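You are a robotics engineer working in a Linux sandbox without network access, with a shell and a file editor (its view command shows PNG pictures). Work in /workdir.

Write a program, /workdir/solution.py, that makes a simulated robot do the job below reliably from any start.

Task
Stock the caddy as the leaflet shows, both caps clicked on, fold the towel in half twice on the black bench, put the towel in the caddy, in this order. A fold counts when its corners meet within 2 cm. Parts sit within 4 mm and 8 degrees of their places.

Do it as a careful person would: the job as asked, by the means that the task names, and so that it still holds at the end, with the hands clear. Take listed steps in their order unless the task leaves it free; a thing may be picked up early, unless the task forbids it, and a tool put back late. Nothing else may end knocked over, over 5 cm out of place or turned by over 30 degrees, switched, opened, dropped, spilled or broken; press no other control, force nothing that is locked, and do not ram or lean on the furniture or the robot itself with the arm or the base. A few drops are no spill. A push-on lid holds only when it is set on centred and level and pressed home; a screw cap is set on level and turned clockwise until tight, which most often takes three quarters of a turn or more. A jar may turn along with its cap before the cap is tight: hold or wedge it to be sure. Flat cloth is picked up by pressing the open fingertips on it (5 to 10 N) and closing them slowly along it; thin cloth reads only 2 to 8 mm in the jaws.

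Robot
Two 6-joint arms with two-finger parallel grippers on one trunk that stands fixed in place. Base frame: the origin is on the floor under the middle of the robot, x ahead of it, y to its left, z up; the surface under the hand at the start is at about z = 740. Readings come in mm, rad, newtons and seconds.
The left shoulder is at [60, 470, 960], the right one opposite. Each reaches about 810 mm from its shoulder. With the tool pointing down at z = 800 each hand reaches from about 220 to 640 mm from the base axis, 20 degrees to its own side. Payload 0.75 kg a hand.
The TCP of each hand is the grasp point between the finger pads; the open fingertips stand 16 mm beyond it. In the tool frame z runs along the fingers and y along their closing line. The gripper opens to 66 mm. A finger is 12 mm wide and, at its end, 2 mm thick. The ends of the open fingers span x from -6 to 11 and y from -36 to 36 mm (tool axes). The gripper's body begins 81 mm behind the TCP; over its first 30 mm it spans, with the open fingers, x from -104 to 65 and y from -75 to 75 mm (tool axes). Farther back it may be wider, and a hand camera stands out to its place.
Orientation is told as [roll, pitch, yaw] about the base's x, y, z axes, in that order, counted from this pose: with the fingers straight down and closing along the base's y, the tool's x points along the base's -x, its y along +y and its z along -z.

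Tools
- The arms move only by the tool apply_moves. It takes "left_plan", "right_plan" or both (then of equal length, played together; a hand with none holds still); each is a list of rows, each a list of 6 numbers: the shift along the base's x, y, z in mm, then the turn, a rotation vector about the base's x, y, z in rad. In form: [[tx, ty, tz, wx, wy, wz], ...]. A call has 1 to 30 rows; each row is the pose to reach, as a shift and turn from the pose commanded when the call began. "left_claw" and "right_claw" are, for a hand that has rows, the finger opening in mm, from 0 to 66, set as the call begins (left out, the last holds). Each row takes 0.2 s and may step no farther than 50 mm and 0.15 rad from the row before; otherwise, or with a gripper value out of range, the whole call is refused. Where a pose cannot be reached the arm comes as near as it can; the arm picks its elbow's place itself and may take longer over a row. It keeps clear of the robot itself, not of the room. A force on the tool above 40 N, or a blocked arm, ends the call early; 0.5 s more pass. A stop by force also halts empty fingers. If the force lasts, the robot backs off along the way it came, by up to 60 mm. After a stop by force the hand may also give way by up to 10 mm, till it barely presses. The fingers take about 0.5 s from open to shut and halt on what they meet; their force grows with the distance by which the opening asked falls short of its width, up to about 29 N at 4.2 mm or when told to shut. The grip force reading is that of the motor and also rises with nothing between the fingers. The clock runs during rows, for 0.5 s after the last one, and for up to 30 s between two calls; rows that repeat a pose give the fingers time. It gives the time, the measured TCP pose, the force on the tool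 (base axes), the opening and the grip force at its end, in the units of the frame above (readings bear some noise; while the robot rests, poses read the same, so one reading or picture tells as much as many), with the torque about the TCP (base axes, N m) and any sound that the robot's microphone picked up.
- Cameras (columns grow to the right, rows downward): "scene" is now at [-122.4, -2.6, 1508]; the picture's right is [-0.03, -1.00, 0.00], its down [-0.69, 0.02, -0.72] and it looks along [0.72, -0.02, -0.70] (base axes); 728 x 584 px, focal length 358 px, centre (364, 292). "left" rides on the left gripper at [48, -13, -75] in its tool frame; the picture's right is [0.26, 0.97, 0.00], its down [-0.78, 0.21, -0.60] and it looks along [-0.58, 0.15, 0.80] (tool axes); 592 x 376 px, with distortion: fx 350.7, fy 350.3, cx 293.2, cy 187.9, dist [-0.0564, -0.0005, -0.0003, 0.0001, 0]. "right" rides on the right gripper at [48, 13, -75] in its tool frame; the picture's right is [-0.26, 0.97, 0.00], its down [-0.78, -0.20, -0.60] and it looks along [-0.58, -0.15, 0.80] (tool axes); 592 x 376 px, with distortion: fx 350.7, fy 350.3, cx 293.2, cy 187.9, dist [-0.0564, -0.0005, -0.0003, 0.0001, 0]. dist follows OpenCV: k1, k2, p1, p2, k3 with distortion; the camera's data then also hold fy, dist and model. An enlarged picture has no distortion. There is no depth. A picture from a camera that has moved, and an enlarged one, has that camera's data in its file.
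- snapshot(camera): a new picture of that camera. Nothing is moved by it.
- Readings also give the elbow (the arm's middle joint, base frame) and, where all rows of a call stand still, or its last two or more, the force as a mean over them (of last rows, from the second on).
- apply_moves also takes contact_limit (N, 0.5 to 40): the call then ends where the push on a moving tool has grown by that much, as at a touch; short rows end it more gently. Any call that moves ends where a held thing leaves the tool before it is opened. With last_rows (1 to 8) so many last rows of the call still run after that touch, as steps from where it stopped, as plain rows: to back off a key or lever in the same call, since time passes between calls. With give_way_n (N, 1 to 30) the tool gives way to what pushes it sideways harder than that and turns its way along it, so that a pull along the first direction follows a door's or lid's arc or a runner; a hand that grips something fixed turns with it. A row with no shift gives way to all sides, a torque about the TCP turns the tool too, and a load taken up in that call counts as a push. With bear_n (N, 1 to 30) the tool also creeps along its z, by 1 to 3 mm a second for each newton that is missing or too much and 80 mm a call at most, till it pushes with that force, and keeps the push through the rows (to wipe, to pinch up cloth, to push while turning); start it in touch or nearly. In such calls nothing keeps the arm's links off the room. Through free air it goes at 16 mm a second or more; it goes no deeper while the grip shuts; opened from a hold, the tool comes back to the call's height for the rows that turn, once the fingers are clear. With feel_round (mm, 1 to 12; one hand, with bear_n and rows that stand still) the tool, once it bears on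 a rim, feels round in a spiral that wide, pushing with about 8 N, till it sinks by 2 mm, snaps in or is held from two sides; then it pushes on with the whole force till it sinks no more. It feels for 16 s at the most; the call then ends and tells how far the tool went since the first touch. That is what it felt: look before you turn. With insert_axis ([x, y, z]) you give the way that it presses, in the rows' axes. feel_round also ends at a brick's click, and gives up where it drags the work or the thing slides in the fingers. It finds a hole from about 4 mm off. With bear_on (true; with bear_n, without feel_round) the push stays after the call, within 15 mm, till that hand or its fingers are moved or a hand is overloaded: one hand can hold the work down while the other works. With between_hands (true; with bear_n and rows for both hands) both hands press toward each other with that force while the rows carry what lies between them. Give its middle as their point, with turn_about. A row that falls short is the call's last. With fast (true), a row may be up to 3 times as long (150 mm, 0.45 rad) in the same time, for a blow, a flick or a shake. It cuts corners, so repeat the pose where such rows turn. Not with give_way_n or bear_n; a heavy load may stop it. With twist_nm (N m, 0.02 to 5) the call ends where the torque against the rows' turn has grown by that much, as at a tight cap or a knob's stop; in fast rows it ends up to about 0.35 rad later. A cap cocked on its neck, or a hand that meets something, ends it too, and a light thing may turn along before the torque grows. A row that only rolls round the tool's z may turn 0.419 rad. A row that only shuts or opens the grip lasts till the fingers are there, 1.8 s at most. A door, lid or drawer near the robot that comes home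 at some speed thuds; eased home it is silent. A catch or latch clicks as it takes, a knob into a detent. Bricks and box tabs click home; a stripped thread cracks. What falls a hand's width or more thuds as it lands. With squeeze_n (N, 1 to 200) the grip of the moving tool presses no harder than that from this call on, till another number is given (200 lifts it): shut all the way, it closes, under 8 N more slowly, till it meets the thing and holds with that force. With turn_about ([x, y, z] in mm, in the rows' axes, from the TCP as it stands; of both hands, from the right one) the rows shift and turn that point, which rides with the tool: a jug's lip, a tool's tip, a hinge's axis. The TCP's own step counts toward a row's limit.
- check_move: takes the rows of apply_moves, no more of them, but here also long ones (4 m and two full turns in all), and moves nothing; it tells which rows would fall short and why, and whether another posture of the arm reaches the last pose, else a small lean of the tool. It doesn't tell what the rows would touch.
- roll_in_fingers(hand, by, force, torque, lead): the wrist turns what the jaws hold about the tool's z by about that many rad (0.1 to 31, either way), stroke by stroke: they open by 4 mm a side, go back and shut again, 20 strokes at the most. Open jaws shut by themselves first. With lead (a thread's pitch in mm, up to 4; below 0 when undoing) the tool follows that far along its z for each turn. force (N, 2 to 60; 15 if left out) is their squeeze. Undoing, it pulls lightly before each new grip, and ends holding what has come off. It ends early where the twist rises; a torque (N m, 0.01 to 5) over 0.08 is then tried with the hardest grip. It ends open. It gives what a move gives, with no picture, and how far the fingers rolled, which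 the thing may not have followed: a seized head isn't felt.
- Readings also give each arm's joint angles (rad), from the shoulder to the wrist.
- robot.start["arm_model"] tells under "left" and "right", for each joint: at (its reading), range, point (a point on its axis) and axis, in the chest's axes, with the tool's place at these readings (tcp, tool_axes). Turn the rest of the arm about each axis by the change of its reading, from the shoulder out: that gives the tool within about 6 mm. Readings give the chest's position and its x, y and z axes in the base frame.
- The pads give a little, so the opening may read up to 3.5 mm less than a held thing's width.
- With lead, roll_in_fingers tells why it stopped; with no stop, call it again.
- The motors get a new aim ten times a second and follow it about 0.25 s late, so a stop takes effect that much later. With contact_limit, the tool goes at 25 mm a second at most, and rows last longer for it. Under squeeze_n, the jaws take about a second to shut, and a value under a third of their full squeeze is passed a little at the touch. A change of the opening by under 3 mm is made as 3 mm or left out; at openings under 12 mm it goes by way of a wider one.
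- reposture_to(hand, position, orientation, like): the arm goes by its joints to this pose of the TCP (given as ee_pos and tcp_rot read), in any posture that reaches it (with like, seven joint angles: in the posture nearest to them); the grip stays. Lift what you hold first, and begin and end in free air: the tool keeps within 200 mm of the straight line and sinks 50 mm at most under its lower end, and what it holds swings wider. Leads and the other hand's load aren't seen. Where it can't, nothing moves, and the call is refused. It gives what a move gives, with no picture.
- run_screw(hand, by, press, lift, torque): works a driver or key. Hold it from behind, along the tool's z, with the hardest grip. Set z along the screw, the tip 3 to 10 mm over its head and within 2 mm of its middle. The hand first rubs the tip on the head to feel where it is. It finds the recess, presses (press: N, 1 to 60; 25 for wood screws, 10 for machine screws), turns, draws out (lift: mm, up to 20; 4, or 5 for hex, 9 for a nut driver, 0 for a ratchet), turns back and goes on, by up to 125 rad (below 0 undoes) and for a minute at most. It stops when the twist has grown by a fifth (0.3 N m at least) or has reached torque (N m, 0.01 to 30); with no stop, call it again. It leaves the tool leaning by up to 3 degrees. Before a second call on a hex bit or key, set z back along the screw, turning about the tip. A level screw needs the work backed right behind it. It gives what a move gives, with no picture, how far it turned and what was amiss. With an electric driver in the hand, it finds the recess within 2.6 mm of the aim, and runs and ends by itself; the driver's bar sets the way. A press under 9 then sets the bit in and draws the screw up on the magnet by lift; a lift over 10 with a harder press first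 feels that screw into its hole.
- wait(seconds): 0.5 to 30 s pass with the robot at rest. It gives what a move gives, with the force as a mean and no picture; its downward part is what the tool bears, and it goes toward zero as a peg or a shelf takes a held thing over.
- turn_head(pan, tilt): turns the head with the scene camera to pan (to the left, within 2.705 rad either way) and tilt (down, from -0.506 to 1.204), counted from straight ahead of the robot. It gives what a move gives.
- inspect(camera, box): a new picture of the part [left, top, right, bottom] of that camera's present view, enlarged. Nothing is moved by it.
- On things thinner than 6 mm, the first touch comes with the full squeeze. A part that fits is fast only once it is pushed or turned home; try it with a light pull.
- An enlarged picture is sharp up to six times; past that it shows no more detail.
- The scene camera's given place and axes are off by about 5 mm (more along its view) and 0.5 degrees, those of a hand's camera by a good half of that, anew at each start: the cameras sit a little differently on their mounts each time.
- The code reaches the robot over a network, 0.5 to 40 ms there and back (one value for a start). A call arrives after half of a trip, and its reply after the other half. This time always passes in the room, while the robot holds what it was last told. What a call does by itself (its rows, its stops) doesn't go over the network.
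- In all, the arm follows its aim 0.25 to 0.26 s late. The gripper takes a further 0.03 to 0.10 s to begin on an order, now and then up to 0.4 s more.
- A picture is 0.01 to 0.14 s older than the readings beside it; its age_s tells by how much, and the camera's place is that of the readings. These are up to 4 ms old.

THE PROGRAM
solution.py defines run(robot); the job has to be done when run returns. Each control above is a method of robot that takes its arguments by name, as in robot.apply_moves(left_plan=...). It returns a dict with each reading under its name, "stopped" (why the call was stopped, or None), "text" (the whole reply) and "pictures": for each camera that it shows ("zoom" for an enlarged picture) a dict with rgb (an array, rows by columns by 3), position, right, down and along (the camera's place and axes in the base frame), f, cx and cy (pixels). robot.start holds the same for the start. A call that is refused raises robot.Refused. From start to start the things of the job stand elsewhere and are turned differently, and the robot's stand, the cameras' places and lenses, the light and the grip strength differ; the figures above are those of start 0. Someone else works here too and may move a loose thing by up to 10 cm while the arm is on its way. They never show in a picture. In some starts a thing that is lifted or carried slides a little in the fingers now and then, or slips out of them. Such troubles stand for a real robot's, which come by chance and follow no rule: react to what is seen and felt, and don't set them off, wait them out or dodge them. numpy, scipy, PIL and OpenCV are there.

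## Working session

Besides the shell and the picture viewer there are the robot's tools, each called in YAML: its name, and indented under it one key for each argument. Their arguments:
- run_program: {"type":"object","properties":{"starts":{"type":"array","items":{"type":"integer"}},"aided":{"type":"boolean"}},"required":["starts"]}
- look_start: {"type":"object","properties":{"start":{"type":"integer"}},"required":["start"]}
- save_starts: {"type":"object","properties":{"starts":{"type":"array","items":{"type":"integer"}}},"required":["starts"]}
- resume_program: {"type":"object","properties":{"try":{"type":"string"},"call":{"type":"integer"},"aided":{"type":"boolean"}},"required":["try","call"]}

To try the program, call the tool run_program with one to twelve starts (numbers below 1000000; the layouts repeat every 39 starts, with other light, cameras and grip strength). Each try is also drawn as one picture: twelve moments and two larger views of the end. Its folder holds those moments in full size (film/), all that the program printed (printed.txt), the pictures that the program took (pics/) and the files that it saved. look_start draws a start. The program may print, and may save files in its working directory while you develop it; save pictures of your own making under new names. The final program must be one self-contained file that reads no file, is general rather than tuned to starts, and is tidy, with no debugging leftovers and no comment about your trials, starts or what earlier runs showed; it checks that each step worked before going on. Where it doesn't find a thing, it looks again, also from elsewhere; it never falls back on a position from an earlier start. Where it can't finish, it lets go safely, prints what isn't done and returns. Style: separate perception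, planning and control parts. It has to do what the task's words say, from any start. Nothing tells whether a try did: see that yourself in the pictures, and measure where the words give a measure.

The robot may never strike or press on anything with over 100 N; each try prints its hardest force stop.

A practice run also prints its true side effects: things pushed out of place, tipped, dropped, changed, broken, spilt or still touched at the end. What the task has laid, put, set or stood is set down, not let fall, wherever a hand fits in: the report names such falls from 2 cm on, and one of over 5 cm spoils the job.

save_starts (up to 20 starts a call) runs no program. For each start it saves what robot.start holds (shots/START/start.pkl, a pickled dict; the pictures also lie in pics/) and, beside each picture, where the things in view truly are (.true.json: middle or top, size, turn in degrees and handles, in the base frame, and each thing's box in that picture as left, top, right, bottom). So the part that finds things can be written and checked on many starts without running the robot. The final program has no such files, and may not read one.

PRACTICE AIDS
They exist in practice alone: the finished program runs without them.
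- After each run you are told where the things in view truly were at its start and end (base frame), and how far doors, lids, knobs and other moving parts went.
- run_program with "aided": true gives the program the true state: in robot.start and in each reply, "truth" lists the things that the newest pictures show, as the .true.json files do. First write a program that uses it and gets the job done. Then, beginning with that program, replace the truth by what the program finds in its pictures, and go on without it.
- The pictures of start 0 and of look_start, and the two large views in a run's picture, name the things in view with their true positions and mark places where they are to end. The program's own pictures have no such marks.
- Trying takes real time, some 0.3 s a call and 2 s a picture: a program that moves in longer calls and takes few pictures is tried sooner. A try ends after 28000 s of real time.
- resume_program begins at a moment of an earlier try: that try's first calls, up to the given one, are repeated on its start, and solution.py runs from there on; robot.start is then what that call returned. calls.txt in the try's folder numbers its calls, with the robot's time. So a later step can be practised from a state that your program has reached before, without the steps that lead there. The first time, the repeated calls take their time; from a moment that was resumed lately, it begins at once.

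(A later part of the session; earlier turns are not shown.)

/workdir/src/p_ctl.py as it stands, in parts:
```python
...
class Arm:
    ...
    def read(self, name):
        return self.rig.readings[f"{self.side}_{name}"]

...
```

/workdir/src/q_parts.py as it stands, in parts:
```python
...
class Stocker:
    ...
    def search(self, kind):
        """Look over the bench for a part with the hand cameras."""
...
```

```bash
cd /workdir; cat src/m_plan.py src/p_ctl.py
```

```text
STAND_FRONT, STAND_TOP = 190.0, 835.0
FULL_STRETCH = 0.968


def fingertip(rotation):
    """From the TCP to the lowest point between the fingertips."""
    return rotation @ vec(2.5 + 5.5 * np.clip(-6 * rotation[2, 0], -1, 1), 0, 16)


def hand_points(opening):
    """Points on the fingers, the gripper's body and the cameras, in the tool frame."""
    points = []
    for z in (16, 11, 5, -3, -13, -25, -40, -55, -70):
        back, front = np.interp(z, [-70, -55, 16], [-20, -30, -3]), np.interp(z, [-70, -55, -20, 16], [20, 27, 16, 8])
        for y in (opening / 2, opening / 2 + np.interp(z, [-42, 16], [25, 2])):
            points += [(x, side * y, z) for x in (back, (back + front) / 2, front) for side in (-1, 1)]
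    points += [(x, y, -81) for x in (-40, -5, 30) for y in range(-75, 76, 25)]
    points += [(x, y, z) for x, z in ((52, -72), (62, -76), (66, -86), (52, -100), (38, -86)) for y in (-25, 0, 25)]
    points += [(x, y, -88) for x in (-104, -75) for y in (-21, 21)]
    return np.array(points, float)


def part_points(kind, foot):
    return foot + edge_ring(np.zeros(3), kind.solid.radius, 12)[:, :3]


class Obstacles:
    """What stands on the bench, as upright posts."""

    def __init__(self):
        self.posts = np.zeros((0, 4))

    def add(self, tops, radius):
        tops = np.reshape(tops, (-1, 3))
        self.posts = np.vstack([self.posts, np.c_[tops, np.full(len(tops), radius)]])

    def add_part(self, kind, foot):
        for cloud in kind.solid.clouds:
            self.add(foot + cloud[:, 2].max() * UP, np.linalg.norm(cloud[:, :2], axis=1).max())

    def add_caddy(self, pose):
        self.add(pose(RIM_EDGES[::4, :3]), 6.0)
        self.add(pose([WELL, THICK_PEG, THIN_PEG]), 38.0)
        self.add(pose([at_height(THICK_PEG, 88), at_height(THIN_PEG, 110)]), 20.0)

    def add_towel(self, towel, near):
        spots = at_height(near, towel.top) + grid(64, 64, 0, step=4.0)
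        self.add([spot for spot in spots if 2 < towel.depth(spot) < 36], 3.0)

    def shift(self, by):
        self.posts[:, :3] += by

    def clearance(self, points):
        """The least distance of these points from the posts and the robot's stand."""
        middle = points.mean(0)[:2]
        span = np.linalg.norm(points[:, :2] - middle, axis=1).max()
        posts = self.posts[np.linalg.norm(self.posts[:, :2] - middle, axis=1) < span + 70]
        points = points[points[:, 2] < STAND_TOP + 40]
        aside = np.linalg.norm(points[:, None, :2] - posts[:, :2], axis=2) - posts[:, 3]
        gaps = np.r_[np.c_[aside.ravel(), (points[:, None, 2] - posts[:, 2]).ravel()],
                     points[:, ::2] - [STAND_FRONT, STAND_TOP]]
        return float(np.min(np.linalg.norm(np.maximum(gaps, 0), axis=1) + np.minimum(gaps.max(1), 0), initial=30.0))


class Grasp:
    """How the hand stands to a part that it takes; shift moves the grip off the part's middle."""

    def __init__(self, kind, yaw, lean, shift=0.0):
        self.kind, self.yaw, self.lean, self.shift = kind, yaw, lean, shift
        self.rotation = tool_axes(yaw, lean)
        self.opening = min(66.0, kind.width + 16)
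        pad = self.rotation @ vec(2, 0, 9 if kind.solid.height < 30 else 4)
        self.offset = at_height(shift * along(yaw) - pad, kind.tips - fingertip(self.rotation)[2])
        self.near = max(20.0, kind.solid.height + 8 - kind.tips)
        self.hover = max(self.near + 15, 76 - kind.tips)

    def tcp(self, foot, rise=0.0):
        """The TCP at a part with this foot, drawn back along the fingers till it is higher by rise."""
        return foot + self.offset + rise * self.rotation[:, 2] / self.rotation[2, 2]

    def clearance(self, foot, obstacles):
        hand = hand_points(self.opening) @ self.rotation.T
        body = hand[hand @ self.rotation[:, 2] < -60] + self.offset
        return min(body[:, 2].min() - 6, obstacles.clearance(np.vstack([hand + self.tcp(foot, rise) for rise in (0, 15, 30, 50)])))

    def stretch(self, chain, foot):
        return max(chain.stretch(self.tcp(foot, rise), self.rotation) for rise in (0, self.hover))


def plan_grasps(chain, kind, foot, obstacles, onward, shifts=(0.0,)):
    """Grasps that are in reach and clear, the best first; onward(lean) is a lean's cost for what follows."""
    outward, options = chain.outward(foot), []
    for lean in np.arange(-10, 28) * 0.04:
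        for swing in np.radians(np.arange(-105, 106, 7.5)):
            for shift in shifts:
                cost = abs(lean) + onward(lean) + 0.2 * abs(swing) + 0.03 * abs(shift)
                options.append((cost, outward + swing, lean, shift))
    ranked, best = [], np.inf
    for cost, *shape in sorted(options):
        if cost >= best + 0.4 or cost == np.inf:
            break
        grasp = Grasp(kind, *shape)
        stretch = grasp.stretch(chain, foot)
        if stretch < FULL_STRETCH:
            clearance = grasp.clearance(foot, obstacles)
            if clearance > 2:
                cost += 0.006 * max(0.0, 14 - clearance) ** 2 + 8 * max(0.0, stretch - 0.95)
                ranked.append((cost, len(ranked), grasp))
                best = min(ranked)[0]
    return [grasp for _, _, grasp in sorted(ranked)]


class Relay:
    """The spots on the towel where one hand can leave a part for the other."""

    def __init__(self, giver, taker, towel, obstacles):
        spots = [spot for spot in towel.middle + grid(200, 200, 0, step=12.0) if towel.depth(spot) > 50]
        self.spots = [spot for spot in spots if spot[0] > STAND_FRONT + 90
                      and obstacles.clearance(spot + edge_ring(20 * UP, 45, 10)[:, :3]) > 18]
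        if not self.spots:
            raise Failure("there is no room on the towel to pass a part on")
        self.leans = np.array([[arm.chain.least_lean(arm.offset(spot) + 10 * UP) for spot in self.spots]
                               for arm in (giver, taker)]).clip(-1, 2)

    def costs(self, lean):
        giving, taking = self.leans
        return 10 * np.maximum(giving - lean, 0) + 1.3 * np.maximum(taking, 0) + 0.05 * np.maximum(giving - lean, taking)

    def cost(self, lean):
        return float(self.costs(lean).min())

    def spot(self, lean):
        return self.spots[int(np.argmin(self.costs(lean)))]


def plan_carry(kind, start, goal, obstacles):
    """The lowest level at which a part's foot gets from one place to another.

    start and goal each give the part's foot and the tool's Pose.
    """
    (foot, tool), (end, end_tool) = start, goal
    hand = tool(hand_points(kind.width)) - foot
    swing = turn_of(end_tool.axes @ tool.axes.T)
    lowest = max(foot[2], end[2]) + 18
    for level in np.arange(lowest, BENCH + 140, 10.0):
        shares = np.linspace(0, 1, 2 + int(norm(end - foot) / 15))
        feet = [at_height(foot + share * (end - foot), level) for share in shares]
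        if all(obstacles.clearance(np.vstack([part_points(kind, at), hand @ turn(share * swing).T + at])) > 10
               for at, share in zip(feet, shares)):
            return level
    return BENCH + 140


# ======================================================================
# Control
# ======================================================================

class Arm:
    """One arm's state: what it reads and what it was told."""

    def __init__(self, rig, side):
        self.rig, self.side = rig, side
        self.chain = Chain(rig.readings, side)
        self.aim = None
        self.aim_known = False
        self.offset = Offset()
        self.held = None
        self.sinking = []

    def read(self, name):
        return self.rig.readings[f"{self.side}_{name}"]

    @property
    def opening(self):
        return self.read("opening")

    def pose(self):
        rotation = Rotation.from_euler("xyz", self.read("tcp_rot")).as_matrix() @ TOOL_DOWN
        return np.array(self.read("ee_pos"), float), rotation

    def joints(self):
        return self.chain.inverse(*self.pose(), np.array(self.read("joint angles"))[Chain.MOVING])

    def guess_aim(self, pushing=0.0):
        """Reckon the commanded pose anew, after the robot changed it by itself."""
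        position = self.pose()[0]
        joints = self.joints() - self.chain.trailing(position)[0]
        position, rotation, _ = self.chain.forward(joints)
        self.aim, self.aim_known = (position - pushing * UP, rotation), False

    def aims_for(self, poses, push=1.0):
        """Commands that bring the tool through these poses despite sag and, by the share push, friction."""
        joints = self.joints()
        sag, band = self.chain.trailing(self.pose()[0])
        lag = joints - self.chain.inverse(*self.aim, joints)
        drag = np.clip((sag - lag) / band, -1, 1)
        rest = lag - (sag - band * drag)
        aims = []
        for position, rotation in poses:
            target = self.chain.inverse(position, rotation, joints)
            drag = np.clip(drag + (target - joints) / 0.003, -1, 1)
            if self.aim_known:
                rest = rest * np.exp(-np.abs(target - joints) / 0.05)
            sag, band = self.chain.trailing(position)
            aims.append(self.chain.forward(target - (sag - push * band * drag) - rest)[:2])
            joints = target
        return aims


class Rig:
    """The robot's controls, in absolute poses."""

    def __init__(self, robot):
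        self.robot, self.readings = robot, robot.start
        self.calls = 0  # dev
        self.arms = {side: Arm(self, side) for side in SIDES}
        self.left, self.right = self.arms["left"], self.arms["right"]
        for arm in self.arms.values():
            arm.guess_aim()

    def call(self, control, **arguments):
        reply = getattr(self.robot, control)(**arguments)
        if "left_ee_pos" in reply:
            self.readings = reply
        dev_call(self, control, arguments, reply)  # dev
        return reply

    def anchor(self, arm):
        """Make the commanded pose known again. The hand must be in free air."""
        if arm.aim_known:
            return
        position, rotation = arm.aim
        angles = Rotation.from_matrix(rotation @ TOOL_DOWN).as_euler("xyz")
        try:
            reply = self.call("reposture_to", hand=arm.side, position=position.tolist(),
                              orientation=angles.tolist(), like=arm.read("joint angles"))
            arm.aim_known = not reply["stopped"]
        except self.robot.Refused:
            pass

    def can_reach(self, arm, poses):
        rows = [np.r_[position - arm.aim[0], turn_of(rotation @ arm.aim[1].T)].tolist() for position, rotation in poses]
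        reply = self.call("check_move", **{f"{arm.side}_plan": rows})
        dev_log("check", reply["text"][:200])  # dev
        return "fall short" not in reply["text"]

    def send(self, aims, **options):
        """Play commanded poses, a list for each arm, in calls of 30 rows at the most."""
        count = len(next(iter(aims.values())))
        for first in range(0, count, 30):
            plans = {}
            for arm, poses in aims.items():
                plans[f"{arm.side}_plan"] = [
                    np.r_[position - arm.aim[0], turn_of(rotation @ arm.aim[1].T)].tolist()
                    for position, rotation in poses[first:first + 30]]
            reply = self.call("apply_moves", **plans, **options)
            for arm, poses in aims.items():
                arm.aim = poses[min(first + 30, count) - 1]
                if reply["stopped"]:
                    arm.aim, arm.aim_known = arm.pose(), False
                elif "bear_n" in options or f"{arm.side} hand out of reach" in reply["text"]:
                    arm.guess_aim(options.get("bear_n", 0.0))
            if reply["stopped"] or not all(arm.aim is poses[min(first + 30, count) - 1] for arm, poses in aims.items()):
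                break
        return reply

    def follow(self, paths, speed=150.0, **options):
        """Move one or both tools through waypoints, starting and ending gently."""
        routes = {arm: [arm.pose()] + list(path) for arm, path in paths.items()}
        lengths = np.max([[max(norm(b[0] - a[0]), 270 * norm(turn_of(b[1] @ a[1].T)), 1e-3)
                           for a, b in zip(route, route[1:])] for route in routes.values()], axis=0)
        marks = np.r_[0, np.cumsum(lengths)]
        stations, done = [], 0.0
        while done < marks[-1]:
            done = min(marks[-1], done + min(0.2 * speed, 8 + done, 4 + 0.5 * (marks[-1] - done)))
            stations.append(done)
        aims = {}
        for arm, route in routes.items():
            poses = []
            for station in stations:
                i = min(np.searchsorted(marks, station) - 1, len(lengths) - 1)
                share, (p, r), (q, s) = (station - marks[i]) / lengths[i], route[i], route[i + 1]
                poses.append((p + share * (q - p), turn(share * turn_of(s @ r.T)) @ r))
            aims[arm] = arm.aims_for(poses)
        return self.send(split_long_steps(aims), **options)

    def travel(self, paths, speed=240.0, **options):
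        """Follow waypoints through free air."""
        reply = self.follow(paths, speed, **options)
        if reply["stopped"]:
            raise Failure(f"a move was cut short ({reply['stopped']})")

    def move(self, arm, position, rotation=None, **options):
        rotation = arm.pose()[1] if rotation is None else rotation
        return self.follow({arm: [(position, rotation)]}, **options)

    def settle(self, targets, within=1.5, tries=4):
        """Nudge the tools till their readings are at the targets; tells the error left."""
        for attempt in range(tries + 1):
            errors = {arm: max(norm(p - arm.pose()[0]), 100 * norm(turn_of(r @ arm.pose()[1].T)))
                      for arm, (p, r) in targets.items()}
            astray = {arm: [targets[arm]] for arm in targets if errors[arm] > within}
            if not astray or attempt == tries:
                break
            self.travel(astray)
        dev_log("settled", attempt, list(errors.values()))  # dev
        return max(errors.values())

    def sink(self, arm, height, rotation):
        """Lower the TCP straight down to a height, in steps that cannot overshoot it."""
        position = arm.pose()[0]
        self.travel({arm: [(at_height(position, min(position[2], height + 7)), rotation)]}, 80)
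        for _ in range(3):
            short = arm.pose()[0][2] - height
            if short > 2:
                self.send({arm: [(arm.aim[0] - min(short - 1, 8) * UP, arm.aim[1])]})

    def relax(self, arm):
        """Take the push off the joints, so that the tool creeps no farther."""
        self.send(split_long_steps({arm: arm.aims_for([arm.pose()], push=0.0)}))

    def stay(self, arms, rows=1, **options):
        return self.send({arm: [arm.aim] * rows for arm in arms}, **options)

    def claw(self, arms, opening, rows=1, **options):
        return self.stay(arms, rows, **{f"{arm.side}_claw": float(opening) for arm in arms}, **options)


def split_long_steps(aims):
    """Put in rows wherever a step between commanded poses is too long for one row."""
    result = {arm: [] for arm in aims}
    last = {arm: arm.aim for arm in aims}
    for row in zip(*aims.values()):
        steps = {arm: (p - last[arm][0], turn_of(r @ last[arm][1].T)) for arm, (p, r) in zip(aims, row)}
        count = 1 + int(max(max(norm(shift) / 48, norm(w) / 0.14) for shift, w in steps.values()))
        for arm, (shift, w) in steps.items():
            p, r = last[arm]
            result[arm] += [(p + shift * k / count, turn(w * k / count) @ r) for k in range(1, count + 1)]
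            last[arm] = result[arm][-1]
    return result
```

```bash
cd /workdir; cat src/e_things.py src/f_eyes.py src/dev.py
```

```text
BENCH = 740.0
TOWEL_LENGTH, TOWEL_WIDTH, TOWEL_THICKNESS = 402.0, 297.0, 6.0
STAND_SHADOW = 232.0


class Kind:
    """A kind of part: its shape and colour, its width in the jaws, the fingertips' height on it,
    and the gap to leave under it when it is let go."""

    def __init__(self, name, solid, tint, width, tips, gap):
        self.name, self.solid, self.tint = name, solid, tint
        self.width, self.tips, self.gap = width, tips, gap

    def likeness(self, view):
        if self.tint:
            return view.tint(*self.tint)
        return 2.2 * np.log(view.rgb.min(2) + 5)

    def mask(self, view):
        if self.tint:
            return view.tint(*self.tint) > 0.5
        return (view.saturation < 0.2) & (view.value > max(110.0, 1.5 * np.percentile(view.value, 30)))


TAPE = Solid([rounded(26.5, 0, 19, 0, 0)], core=17.8)
BRUSH = Kind("brush", Solid([rounded(15.9, 38.2, 56, 5, 5), rounded(22, 16.4, 30.4, 0.3, 4.8)]), (20, 40, 0.28), 31, 36, 4)
RED_TAPE = Kind("red tape", TAPE, (-20, 22, 0.3), 53, 6, 6)
BLUE_TAPE = Kind("blue tape", TAPE, (205, 250, 0.3), 53, 6, 6)
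BAG_ROLL = Kind("bag roll", Solid([rounded(15.7, 0, 60, 0, 0)], core=7.9), (64, 152, 0.22), 31, 32, 4)
CAP = Kind("cap", Solid([rounded(19, 0, 16.2, 0, 3.6)]), None, 37, 5.5, 8)


class Sighting:
    """A fitted pose, with how well the picture bears it out."""

    def __init__(self, kind, pose, contrast, agreeing, seen):
        self.kind, self.pose, self.contrast, self.seen = kind, pose, contrast, seen
        self.by_scene = True
        self.share = agreeing / max(seen, 1)
        self.quality = self.share * min(contrast, 1.0)
        self.sure = seen > 20 and (self.share > 0.6 and contrast > 0.45 or self.share > 0.72 and contrast > 0.15)

    @property
    def foot(self):
        return self.pose.origin

    @property
    def under_grip(self):
        """The foot of an upright part that would be gripped at the same point."""
        return self.pose(self.kind.tips * UP) - self.kind.tips * UP

    @property
    def on_bench(self):
        return self.foot[2] < BENCH + 3


def fit_part(view, kind, guess, spans, slack):
    """Look for a part around a guess; slack is for its tilt, its place and its height."""
    solid, likeness, (tilt, aside, height) = kind.solid, kind.likeness(view), slack

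    def searched(pose, within):
        return search_pose(view, solid.edges(pose.inverse()(view.eye)), pose, within, 2.0, likeness)[0]

    def fitted(rough):
        widths = np.geomspace(max(5.0, 3.2 * view.scale(rough(solid.middle))), 3, 5).tolist() + [3]
        pose, agreeing, seen = fit_pose(view, solid.edges, rough, solid.middle, widths,
                                        [tilt] * 3 + [aside, aside, height], likeness)
        contrast = contrasts(view, solid.edges(pose.inverse()(view.eye)), pose, np.zeros((1, 3)), likeness, 1.5)[0]
        return Sighting(kind, pose, float(contrast), agreeing, seen)

    def merit(sighting):
        return sighting.sure, sighting.share + 0.15 * sighting.contrast

    best = max(fitted(guess), fitted(searched(guess, spans)), key=merit)
    if best.share < 0.85 and tilt > 0.03:
        middle = best.pose(solid.middle)
        tilted = [Pose(middle - axes @ solid.middle, axes)
                  for axes in (turn(0.1 * along(angle)) @ guess.axes for angle in np.arange(6) * np.pi / 3)]
        others = [fitted(searched(pose, (8, 8, 6))) for pose in tilted]
        best = max([best] + [other for other in others if other.share > best.share + 0.08], key=merit)
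    return best


def hide_part(view, kind, pose):
    for hull in kind.solid.hulls(pose.inverse()(view.eye)):
        pixels = np.int32(view.project(pose(hull)))
        cv2.fillPoly(view.hidden, [pixels], 1.0)
        cv2.polylines(view.hidden, [pixels], True, 1.0, 11)


def patches(view, mask, z, least, most):
    """Middles, at this height, of a mask's patches that measure between these areas."""
    mask = cv2.morphologyEx(np.uint8(mask & (view.hidden == 0)), cv2.MORPH_OPEN, np.ones((3, 3), np.uint8))
    _, _, stats, centres = cv2.connectedComponentsWithStats(mask)
    middles = view.at_level(centres[1:] + 0.5, z)
    return [middle for middle, area in zip(middles, stats[1:, cv2.CC_STAT_AREA])
            if least < area / view.scale(middle) ** 2 < most]


def find_parts(view, kind, ground):
    """Standing parts of one kind, the best seen first; ground(point) is the height there, or None."""
    solid, found = kind.solid, []
    size = 2 * solid.radius * max(solid.height, solid.radius)
    for middle in patches(view, kind.mask(view), BENCH + 0.6 * solid.height, 0.12 * size, 4 * size):
        level = ground(middle)
        if level is not None:
            guess = Pose(at_height(view.at_level(view.project(middle), level + 0.6 * solid.height), level))
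            sighting = fit_part(view, kind, guess, (26, 26, 0), (0.01, 8, 0.3))
            if sighting.share > 0.4 and sighting.contrast > 0.25:
                found.append(sighting)
    found.sort(key=lambda sighting: -sighting.quality)
    return [a for i, a in enumerate(found) if all(norm(a.foot - b.foot) > 2 * solid.radius - 8 for b in found[:i])]


def largest_outline(mask):
    """The pixels round a mask's largest patch, or None."""
    mask = cv2.morphologyEx(np.uint8(mask), cv2.MORPH_OPEN, np.ones((3, 3), np.uint8))
    contours = cv2.findContours(mask, cv2.RETR_EXTERNAL, cv2.CHAIN_APPROX_NONE)[0]
    best = max(contours, key=cv2.contourArea, default=None)
    return None if best is None or cv2.contourArea(best) < 400 else best[:, 0] + 0.5


def enclosing_box(points):
    """Middle, lengthwise direction, length and width of the smallest level box round these points."""
    a, b, c, _ = np.c_[cv2.boxPoints(cv2.minAreaRect(np.float32(points[:, :2]))), np.zeros(4)]
    short, long = sorted([b - a, c - b], key=norm)
    return at_height((a + c) / 2, BENCH), unit(long), norm(long), norm(short)


# The caddy's frame has its origin on the bench under the middle of the tray, and x toward the pegs.
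RIM, TRAY_FLOOR = 30.0, 4.0
TRAY_HALF = vec(117, 100)
WELL, THICK_PEG, THIN_PEG = vec(162.4, 72, RIM), vec(162.4, -4, RIM), vec(162.4, -74.6, RIM)
STUD = Solid([[(3.6, 0), (3.6, 7), (2.6, 8)]])
PEGS = [(Solid([[(15, 0), (15, 38.5), (13.5, 40)]]), THICK_PEG), (STUD, at_height(THICK_PEG, 70)),
        (Solid([[(5.7, 0), (5.7, 60.5), (4.7, 61.5)]]), THIN_PEG), (STUD, at_height(THIN_PEG, 91.5))]
RIM_LINES = [((-125, -105.9), (116, -105.9)), ((125, -108), (200.5, -108)), ((200.5, -108), (200.5, 108)),
             ((200.5, 108), (125, 108)), ((116, 105.9), (-125, 105.9)), ((-125, 105.9), (-125, -105.9)),
             ((122.1, -100), (122.1, 100))]
RIM_EDGES = np.vstack([edge_line((*a, RIM), (*b, RIM), 3.5)[1:-1] for a, b in RIM_LINES] + [edge_ring(WELL, 23.5, 40)])


class Seat:
    """A part's place in the caddy; top is the height of the rim or stud that it goes over.

    The hand aims short of the place by so much, since its camera, looking ahead, underrates the way.
    """

    def __init__(self, name, kind, place, height, top, short=0.0):
        self.name, self.kind, self.foot, self.top = name, kind, at_height(place, height), top
        self.aim = self.foot - [short, 0, 0]


LEAFLET = [Seat("the brush in the well", BRUSH, WELL, 12, RIM),
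           Seat("the red tape on the thick peg", RED_TAPE, THICK_PEG, 30, 78),
           Seat("the blue tape on the thick peg", BLUE_TAPE, THICK_PEG, 49, 78),
           Seat("the bag roll on the thin peg", BAG_ROLL, THIN_PEG, 30, 99.5, 1.5),
           Seat("a cap on the thin peg", CAP, THIN_PEG, 91.5, 99.5, 2.3),
           Seat("a cap on the thick peg", CAP, THICK_PEG, 70, 78, 0.7)]


def caddy_edges(eye, filled):
    """The edges of the caddy and of the parts on its filled seats, as far as they are seen from the eye."""
    solids = PEGS + [(seat.kind.solid, seat.foot) for seat in filled]
    runs = [RIM_EDGES] + [solid.edges(eye - foot)[::3 if solid is STUD else 1] + np.r_[foot, 0, 0, 0]
                          for solid, foot in solids]
    owners = np.repeat(np.arange(-1, len(solids)), [len(run) for run in runs])
    edges = np.vstack(runs)
    hidden = np.zeros(len(edges), bool)
    for i, (solid, foot) in enumerate(solids):
        under = (edges[:, 2] < foot[2] + solid.height - 0.5) & (owners != i)
        hidden[under] |= solid.covers(edges[under, :3] - foot, eye - foot, solid.hulls(eye - foot))
    return edges[~hidden]


def fit_caddy(view, filled, guess, pivot, span, slack):
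    """Look for the caddy within span of a guess; slack is for its tilt, its turn, its place and its height."""
    edges = caddy_edges(guess.inverse()(view.eye), filled)
    edges = edges[view.shows(view.project(guess(edges[:, :3])), -60)]
    if len(edges) < 20:
        return Sighting(None, guess, 0.0, 0, 0)
    rough, contrast = search_pose(view, edges[::2], guess, (span, span, 0), 2.0, view.tones / 0.7)
    width = max(6.0, 4 * view.scale(guess(pivot)))
    tilt, yaw, aside, height = slack
    likeness = np.max([caddy_tint(view)] + [np.float32(2) * seat.kind.mask(view) for seat in filled], axis=0)
    pose, agreeing, seen = fit_pose(view, lambda eye: caddy_edges(eye, filled), rough, pivot,
                                    np.geomspace(width, 3, 6).tolist() + [2.5],
                                    [tilt, tilt, yaw, aside, aside, height], likeness)
    return Sighting(None, pose, contrast, agreeing, seen)


def refit_caddy(view, filled, guess):
    """Find the caddy in a view whose camera may be turned by some degrees."""
    slack = (0.06, 0.06, 12, 8)
    poses = [fit_caddy(view, filled, guess.turned(turn(yaw * UP), view.eye), THICK_PEG, 36, slack).pose
             for yaw in np.linspace(-0.12, 0.12, 9)]
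    return max((fit_caddy(view, filled, pose, THICK_PEG, 4, slack) for pose in poses), key=lambda found: found.share)


def caddy_tint(view):
    return view.tint(165, 203, 0.25)


def guess_caddy(view):
    """The caddy's rough pose, both ways round: where a box of its size covers most of its colour."""
    cells = np.stack(np.meshgrid(np.arange(100, 950, 6.0), np.arange(-700, 700, 6.0), BENCH + 0.7 * RIM), -1)[:, :, 0]
    pixels = view.project(cells)
    plan = view.sample(caddy_tint(view), pixels) * view.shows(pixels).astype(np.float32)
    x, y = np.meshgrid(*[np.arange(-216, 217, 6.0)] * 2)
    found = []
    for yaw in np.radians(np.arange(-90, 90, 3)):
        outside = np.maximum(np.abs(x * np.cos(yaw) + y * np.sin(yaw)) - 165, np.abs(y * np.cos(yaw) - x * np.sin(yaw)) - 110)
        box = np.float32((outside < 0) - 1.0 * ((outside > 6) & (outside < 24)))
        scores = cv2.filter2D(plan, -1, box / (outside < 0).sum(), borderType=cv2.BORDER_CONSTANT)
        found.append((scores.max(), yaw, scores.argmax()))
    score, yaw, cell = max(found)
    middle = at_height(cells.reshape(-1, 3)[cell], BENCH)
    return [Pose(middle - 38 * along(way), turn(way * UP)) for way in (yaw, yaw + np.pi) if score > 0.2]


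def towel_tint(view):
    return np.maximum(view.tint(39, 60, 0.45), view.tint(44, 66, 0.28, 190))


def hide_towel(view):
    view.hidden[cv2.dilate(np.uint8(towel_tint(view) > 0.5), np.ones((9, 9), np.uint8)) > 0] = 1.0


class Towel:
    """The outline of the towel, lying so many layers thick."""

    def __init__(self, view, layers=1, base=BENCH):
        pixels = largest_outline(towel_tint(view) > 0.5)
        if pixels is None:
            raise Failure("the towel is not to be seen")
        self.top = base + layers * TOWEL_THICKNESS
        outline = view.at_level(pixels, self.top)
        outward = np.cross(np.roll(outline, -6, 0) - np.roll(outline, 6, 0), UP)
        outward *= np.sign(((outline - outline.mean(0)) * outward).sum())
        facing = ((view.eye - outline) * outward).sum(1) > 0
        outline[facing] = view.at_level(pixels[facing], base + 1.5)
        self.outline = outline * [1, 1, 0] + self.top * UP
        self.sighted = in_plain_sight(view, pixels)
        self.polygon = np.float32(self.outline[:, :2])
        self.area = cv2.contourArea(self.polygon)
        middle, lengthwise, self.length, self.width = enclosing_box(self.outline)
        self.middle = at_height(middle, self.top)
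        self.left = max([lengthwise, -lengthwise, np.cross(UP, lengthwise), np.cross(lengthwise, UP)], key=lambda v: v[1])
        self.ahead = np.cross(self.left, UP)

    def corner(self, ahead, left):
        """The corner that lies farthest that way; each sign is 1 or -1."""
        return self.outline[np.argmax(self.outline @ (ahead * self.ahead + left * self.left))]

    def midway(self, a, b):
        """The point halfway along a short edge, from its near corner to its far one, and its direction there.

        Where the robot's stand hides the near corner, the way is measured from the far one.
        """
        first, last = (int(np.linalg.norm(self.outline - corner, axis=1).argmin()) for corner in (a, b))
        ring, count = np.roll(self.outline, -first, 0), (last - first) % len(self.outline)
        run = ring[:count + 1] if count < len(ring) / 2 else np.roll(ring, -1, 0)[count - 1:][::-1]
        run = run[np.linspace(0, len(run) - 1, 9).astype(int)]
        marks = np.r_[0, np.cumsum(np.linalg.norm(np.diff(run, axis=0), axis=1))]
        whole = TOWEL_WIDTH if a[0] < STAND_SHADOW else marks[-1]
        before, middle, after = (vec(*(np.interp(share * whole, marks + whole - marks[-1], column) for column in run.T))
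                                 for share in (0.25, 0.5, 0.75))
        return middle, unit(after - before)

    def depth(self, point):
        """How far inside the outline a point lies; below 0 outside."""
        return cv2.pointPolygonTest(self.polygon, (float(point[0]), float(point[1])), True)

    def edge(self, point, way, half_width=10.0, span=40.0):
        """Where the line that runs this way through a point near the edge crosses it."""
        offsets = self.outline - point
        near = self.sighted & (np.abs(offsets @ np.cross(UP, way)) < half_width) & (np.abs(offsets @ way) < span)
        if near.sum() < 4:
            raise Failure("the towel's edge is not where it should be")
        return at_height(point + np.median(offsets[near] @ way) * way, self.top)


class Eyes:
    """The three cameras, with their colour casts and the hand cameras' mounting errors taken out."""

    def __init__(self, rig):
        self.rig = rig
        pictures = {name: rig.readings.get("pictures", {}).get(name) or self.picture(name) for name in ("scene", *SIDES)}
        self.balance = {name: grey_balance(picture) for name, picture in pictures.items()}
        self.whole = View(pictures["scene"])
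        self.mounts = {}

    def picture(self, camera):
        return self.rig.call("snapshot", camera=camera)["pictures"][camera]

    def scene(self, low, high):
        """The scene camera's view of the box between two corners, enlarged."""
        corners = [(x, y, z) for x in (low[0], high[0]) for y in (low[1], high[1]) for z in (low[2], high[2])]
        pixels = self.whole.project(corners)
        first = np.clip(pixels.min(0), 0, self.whole.size - 40)
        last = np.clip(pixels.max(0), first + 40, self.whole.size)
        picture = self.rig.call("inspect", camera="scene", box=[int(v) for v in (*first, *last)])["pictures"]["zoom"]
        return View(picture, self.balance["scene"])

    def around(self, point, half, height=60.0):
        return self.scene(point - [half, half, 0], point + [half, half, height])

    def hand(self, arm, skew=np.eye(3)):
        """A hand camera's view, the fingers blanked; skew is how the hand is turned from its reading."""
        view = View(self.picture(arm.side), self.balance[arm.side])
        position, rotation = arm.pose()
        read, view.tool = Pose(position, rotation), Pose(position, skew @ rotation)
        if self.mounts.get(arm) is None:
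            self.mounts[arm] = find_mount(view, read, arm.opening)
            dev_log("mount", arm.side, self.mounts[arm] and self.mounts[arm].origin)  # dev
        fix = view.tool @ (self.mounts[arm] or Pose(np.zeros(3))).inverse() @ read.inverse()
        view.eye, view.axes = fix(view.eye), fix.axes @ view.axes
        hide_fingers(view, view.tool, arm.opening)
        return view


class Offset:
    """How far an arm's readings lie from the scene camera's, learned where both have seen a part."""

    def __init__(self):
        self.places, self.shifts = [], []

    def learn(self, seen, read):
        if norm(read - seen) < 45:
            self.places.append(seen)
            self.shifts.append(read - seen)

    def __call__(self, point):
        """A point of the scene camera's, as the arm reads it."""
        if not self.places:
            return point
        shifts = np.array(self.shifts)
        usual = np.linalg.norm(shifts - np.median(shifts, 0), axis=1) < 16
        if not usual.any():
            return point
        places = np.vstack([np.array(self.places)[usual], point])
        kinship = 100 + 64 * np.exp(-np.square(places[:, None] - places).sum(2) / (2 * 350.0 ** 2))
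        return point + kinship[-1, :-1] @ np.linalg.solve(kinship[:-1, :-1] + 2 * np.eye(usual.sum()), shifts[usual])


import json, pickle, time, os
_LOG = None
TRUTH = []
def dev_log(*a):
    global _LOG
    if _LOG is None: _LOG = open('log.txt', 'w')
    def f(x):
        if isinstance(x, (np.ndarray, float, np.floating)): return np.round(x, 1 if np.abs(x).max(initial=0) > 20 else 2).tolist()
        if isinstance(x, (list, tuple)): return [f(y) for y in x]
        return x
    print(*[f(x) for x in a], file=_LOG, flush=True)
def dev_call(rig, control, arguments, reply):
    rig.calls += 1
    if 'truth' in reply: TRUTH[:] = reply['truth']
    if 'left_ee_pos' in reply:
        extra = [l for l in reply['text'].split('\n') if not l.startswith(('left_', 'right_', 'chest', 'head', 'time', 'left j', 'right j', 'stops so'))]
        opts = {k: v for k, v in arguments.items() if not k.endswith('plan') and k not in ('like', 'position', 'orientation')}
        hs = [h for h in SIDES if h + '_plan' in arguments or arguments.get('hand') == h]
        dev_log(' #', rig.calls, reply['time_s'], control[:5], *[x for h in hs for x in (h[0].upper(), reply[h + '_ee_pos'], 'F', reply[h + '_force'], 'op', reply[h + '_opening'])], opts or '', extra or '')
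    for name, pic in reply.get('pictures', {}).items():
        os.makedirs('p', exist_ok=True)
        cv2.imwrite(f'p/{rig.calls:03d}_{name}.png', pic['rgb'][:, :, ::-1])
        d = {k: np.asarray(v).tolist() for k, v in pic.items() if k != 'rgb'}
        d['readings'] = {k: v for k, v in rig.readings.items() if k.startswith(('left_', 'right_'))}
        d['camera'] = arguments.get('camera'); d['truth'] = reply.get('truth')
        json.dump(d, open(f'p/{rig.calls:03d}_{name}.json', 'w'))
def truth(name, key=None): return [t for t in TRUTH if t['name'] == name and (key is None or key in t)]
def variant(n, tag):
    for i in range(999):
        try: os.makedirs(f'/tmp/var_{tag}/{i}'); return i % n
        except FileExistsError: pass
def dev_zoom(rig, pts):
    c = rig.robot.start['pictures'].get('scene') or rig.call('snapshot', camera='scene')['pictures']['scene']
    d = np.array(pts, float) - c['position']; z = d @ c['along']
    u = np.stack([c['cx'] + c['f'] * (d @ c['right']) / z, c['cy'] + c['f'] * (d @ c['down']) / z], -1)
    rig.call('inspect', camera='scene', box=[int(x) for x in (*np.maximum(u.min(0), 0), *np.minimum(u.max(0), (728, 584)))])

NAMES={'brush':'round brush','red tape':'red tape roll','blue tape':'blue tape roll','bag roll':'waste bag roll','cap':'peg cap'}
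def dev_near(kind,p):
    T=truth(NAMES[kind.name],'centre')
    if not T: return None,None
    t=min(T,key=lambda t:norm((np.array(t['centre'])-p)[:2])); return at_height(t['centre'],t['centre'][2]-t['size'][2]/2),t['tilt']
def dev_part(tag,arm,s,guess):
    f,tilt=dev_near(s.kind,s.foot)
    dev_log(tag,s.kind.name,s.foot,'d',s.foot-guess,'q',s.share,s.contrast,s.seen,'tilt',round(np.degrees(s.pose.tilt),1),*(('ERR',s.foot-f,tilt) if f is not None else ()))
def dev_held(arm,view,s):
    p=view.tool.inverse()@s.pose
    dev_log('held',s.kind.name,p.origin,'d',p.origin-arm.held.pose.origin,'dax',np.degrees(p.axes[:,2]-arm.held.pose.axes[:,2]),'q',s.share,s.contrast,s.seen,'true',*dev_near(s.kind,s.foot))
def dev_caddy(tag,s,guess=None):
    if s is None: return
    t=truth('caddy','top')
    dev_log(tag,s.foot,'yaw',round(np.degrees(heading(s.pose.axes[:,0])),1),'tilt',round(np.degrees(s.pose.tilt),1),'q',s.share,s.contrast,s.seen,*(('d',s.pose(THICK_PEG)-guess(THICK_PEG)) if guess else ()),*(('true',t[0]['top'],t[0]['yaw']) if t else ()))
def dev_true(seat):
    t=truth('caddy','top')
    if not t: return
    P=Pose(at_height(t[0]['top'],740),turn(np.radians(t[0]['yaw']+90)*UP)); f,tilt=dev_near(seat.kind,P(seat.foot))
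    if f is not None: dev_log('true miss',P.inverse()(f)-seat.foot,tilt)
def dev_leaflet(rig):
    dev_zoom(rig,[[700,-100,740],[700,-600,740],[850,-100,1020],[850,-600,1020]]); dev_log('LEAFLET',rig.calls)
def dev_corners():
    t=truth('towel'); return np.array(t[0]['own_corners']) if t else None
def dev_spread(C): return round(max(norm((a-b)[:2]) for a in C for b in C))
def dev_towel(t):
    dev_log('towel',t.middle,t.length,t.width,round(t.area/402/297,2),'corners',*[t.corner(a,b)[:2] for a,b in((-1,1),(-1,-1),(1,-1),(1,1))],'true',dev_corners())
def dev_hang(rig,arm,c):
    dev_zoom(rig,[c+[-120,170,0],c+[-120,-170,0],c+[200,170,300],c+[200,-170,300]])
    C=dev_corners()
    if C is not None: dev_log('hang',arm.opening,(C-arm.pose()[0]).round())
def dev_bench(rig): dev_zoom(rig,[[200,550,740],[200,-550,740],[800,550,800],[800,-550,800]]); dev_log('PICF',rig.calls)
def dev_variant():
    v=variant(len(VARS),'k'); dev_log('VARIANT',v); P.update(VARS[v]); dev_log('RES',*[x for k,x in VARS[v].items() if k not in B or B[k]!=x])
    for k,x in VARS[v].items():
        if '.' in k: setattr(globals()[k.split('.')[0]+'_PINCH'],k.split('.')[1],x)
def dev_rep(tag,rig,flip=False):
    H=dev_corners(); dev_log('PIC'+tag,rig.calls)
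    if H is not None: dev_log('RES',tag,dev_spread(H),((H-H[1])*(-1 if flip else 1))[[0,2,3],:2].round())
def dev_step(name,job):
    rig=job.rig; D=dev_corners()
    if name==LEAFLET[-1].name: t=job.stocker.towel; dev_log('RES stocked',round(rig.readings['time_s']),round(t.length),round(t.width))
    if 'first' in name and D is not None: dev_log('RES F1',(D[3]-D[0])[:2],(D[2]-D[1])[:2]); dev_log('PIC1',rig.calls)
    if 'second' in name: dev_rep('2',rig)
    if 'in the caddy' in name: dev_rep('3',rig,True)
```

```bash
cd /workdir; cat > tmp/st.py <<'E'
import glob,re,collections
import numpy as np
T=[];A=collections.defaultdict(list)
for f in sorted(glob.glob('runs/04[0-5]_*/log.txt')):
    L=open(f).read().split('\n'); prev=None; kind=None
    for i,l in enumerate(L):
        m=re.search(r' q (\S+) (\S+) (\S+)',l)
        if l.startswith('held'): kind=l.split(' [')[0][5:]
        if l.startswith('track'):
            s,c=float(m[1]),float(m[2]); T.append((s,c,f[5:-8],i))
        if l.startswith('above'):
            A[kind].append((float(m[1]),float(m[2]),f[5:-8],i))
print(len(T)); print(sorted(T)[:30]); print(sorted(T,key=lambda t:t[1])[:12])
for k,v in A.items(): print(k,len(v),sorted(v)[:12])
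E
python3 tmp/st.py; cat src/x_k.py src/x_v.py; cat dev/r2.sh
```

```text
232
[(0.33, 0.56, '045_start15', 360), (0.44, 0.7, '045_start15', 361), (0.57, 0.85, '044_start20', 496), (0.57, 0.85, '044_start20', 497), (0.59, 0.85, '045_start37', 496), (0.6, 0.83, '045_start37', 143), (0.6, 0.85, '045_start37', 231), (0.61, 0.84, '045_start33', 233), (0.61, 0.86, '044_start22', 482), (0.62, 0.84, '044_start28', 619), (0.62, 0.84, '045_start38', 517), (0.63, 0.83, '044_start18', 511), (0.63, 0.85, '045_start23', 271), (0.63, 0.86, '044_start11', 234), (0.64, 0.79, '045_start29', 251), (0.64, 0.83, '045_start29', 167), (0.64, 0.87, '045_start27', 252), (0.65, 0.82, '045_start23', 189), (0.65, 0.85, '044_start18', 161), (0.65, 0.86, '044_start24', 506), (0.65, 0.86, '045_start34', 151), (0.65, 0.86, '045_start34', 227), (0.65, 0.86, '045_start34', 473), (0.66, 0.84, '044_start11', 494), (0.66, 0.84, '044_start18', 247), (0.67, 0.85, '044_start28', 291), (0.67, 0.86, '044_start10', 271), (0.67, 0.86, '045_start27', 523), (0.67, 0.88, '045_start33', 158), (0.67, 0.89, '044_start24', 253)]
[(0.33, 0.56, '045_start15', 360), (0.44, 0.7, '045_start15', 361), (0.64, 0.79, '045_start29', 251), (0.65, 0.82, '045_start23', 189), (0.63, 0.83, '044_start18', 511), (0.64, 0.83, '045_start29', 167), (0.6, 0.83, '045_start37', 143), (0.66, 0.84, '044_start11', 494), (0.66, 0.84, '044_start18', 247), (0.62, 0.84, '044_start28', 619), (0.7, 0.84, '045_start29', 66), (0.69, 0.84, '045_start29', 498)]
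brush 54 [(0.53, 0.79, '045_start29', 74), (0.67, 0.95, '044_start28', 96), (0.7, 0.89, '045_start30', 85), (0.7, 0.93, '044_start22', 72), (0.73, 0.85, '045_start30', 78), (0.74, 0.92, '045_start34', 73), (0.75, 0.97, '044_start28', 103), (0.76, 0.86, '044_start19', 74), (0.76, 0.88, '044_start10', 77), (0.76, 0.93, '044_start22', 89), (0.76, 0.98, '044_start24', 79), (0.77, 0.9, '045_start3', 77)]
red tape 53 [(0.54, 0.86, '045_start30', 155), (0.61, 0.75, '044_start10', 180), (0.61, 0.79, '044_start10', 189), (0.64, 0.86, '044_start24', 161), (0.65, 0.8, '045_start30', 162), (0.65, 0.81, '044_start24', 185), (0.66, 0.72, '044_start21', 165), (0.66, 0.9, '045_start3', 167), (0.67, 0.88, '045_start3', 182), (0.67, 0.91, '045_start3', 173), (0.68, 0.73, '045_start26', 175), (0.68, 0.8, '044_start24', 179)]
blue tape 46 [(0.66, 0.78, '044_start10', 276), (0.67, 0.81, '044_start19', 285), (0.7, 0.84, '044_start10', 285), (0.71, 0.75, '044_start19', 267), (0.71, 0.84, '044_start10', 293), (0.72, 0.85, '045_start3', 267), (0.72, 0.88, '045_start30', 244), (0.72, 1.0, '045_start29', 259), (0.73, 0.71, '044_start14', 225), (0.73, 0.82, '044_start19', 276), (0.73, 0.89, '045_start30', 252), (0.74, 0.7, '044_start21', 248)]
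bag roll 48 [(0.26, 0.36, '045_start29', 351), (0.36, 0.54, '045_start15', 369), (0.66, 0.88, '044_start18', 348), (0.68, 0.91, '044_start22', 339), (0.69, 0.85, '045_start26', 362), (0.69, 0.92, '044_start22', 331), (0.71, 0.77, '044_start11', 333), (0.71, 0.86, '045_start26', 371), (0.72, 0.9, '045_start23', 368), (0.72, 0.91, '045_start37', 338), (0.73, 0.96, '044_start28', 409), (0.74, 0.93, '045_start0', 345)]
cap 98 [(0.52, 0.65, '045_start23', 476), (0.54, 0.85, '044_start22', 414), (0.55, 0.77, '045_start37', 424), (0.57, 0.9, '045_start23', 577), (0.58, 0.91, '045_start0', 425), (0.6, 0.83, '044_start18', 425), (0.6, 0.86, '045_start37', 415), (0.61, 0.82, '044_start18', 432), (0.61, 0.91, '044_start19', 452), (0.62, 0.83, '044_start21', 412), (0.62, 0.88, '045_start27', 445), (0.63, 0.91, '045_start30', 517)]
CL=[0]
def clear2(rig):
    L=rig.left; k=0
    rig.call('snapshot',camera='scene')
    for t in sorted([t for t in TRUTH if 'size' in t and 'centre' in t and t['name'] in NAMES.values()],key=lambda t:-t['size'][2]):
        c=np.array(t['centre'])
        if 270<c[0]<570 and c[1]<435:
            r=tool_axes(0); g=at_height(c,740+max(22,t['size'][2]-15)); h=vec(345+60*CL[0],515-0*CL[0],g[2]+1); k+=1; CL[0]+=1
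            rig.follow({L:[(g+90*UP,r),(g,r)]},left_claw=66,speed=240); rig.claw([L],0,2)
            rig.follow({L:[(g+75*UP,r),(h+75*UP,r),(h,r)]},speed=240); rig.claw([L],66,1); rig.move(L,h+80*UP,speed=240)
    return k
def setup(robot):
    rig=Rig(robot); eyes=Eyes(rig); hands=Hands(rig,eyes); st=Stocker(rig,eyes,hands); fo=Folder(rig,eyes,hands,st)
    for a in rig.arms.values(): rig.anchor(a)
    for _ in range(4):
        if not clear2(rig): break
    st.survey(); t=fo.see(1); C=dev_corners(); d=at_height(C.mean(0)-np.mean([t.corner(a,b) for a in(1,-1) for b in(1,-1)],0),0)
    for a in rig.arms.values(): a.offset.learn(t.middle,t.middle+d)
    T=truth('caddy','top')
    if T: st.arm.offset.learn(st.caddy.origin,at_height(T[0]['top'],740))
    return rig,st,fo,t
def report(tag):
    H=dev_corners(); dev_log('RES',tag,dev_spread(H),(H-H[1])[[0,2,3],:2].round())
def run(robot):
  try:
    v=variant(len(VARS),'k'); dev_log('VARIANT',v); P.update(VARS[v]); dev_log('RES',*[x for k,x in VARS[v].items() if k not in B or B[k]!=x])
    for k,x in VARS[v].items():
        if '.' in k: setattr(globals()[k.split('.')[0]+'_PINCH'],k.split('.')[1],x)
    END_PINCH.least=STACK_PINCH.least=1.5
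    rig,st,fo,t=setup(robot)
    fo.fold_lengthwise(t); t=fo.see(2); D=dev_corners(); dev_log('RES F1',(D[3]-D[0])[:2],(D[2]-D[1])[:2])
    fo.fold_across(t); t=fo.see(4); report('F2'); dev_log('PIC2',rig.calls)
    job(rig,st,fo,t)
  except Exception:
    import traceback; dev_log('RES ERR',traceback.format_exc()[-300:])
B={}
VARS=[{}]
#!/bin/bash
cd /workdir; for r in runs/$1_*; do echo -n "$(basename $r | sed 's/.*start//'): "; grep -h "^RES" $r/log.txt | grep -v "stocked\|undone 0\|RES is\|^RES $\|RES sh\|RES op\|RES W" | sed 's/RES //; s/ sl .*//' | tr '\n' '|' | sed 's/\.0\b//g; s/, /,/g; s/a move was cut short (stopped in row//g'; echo; done
```

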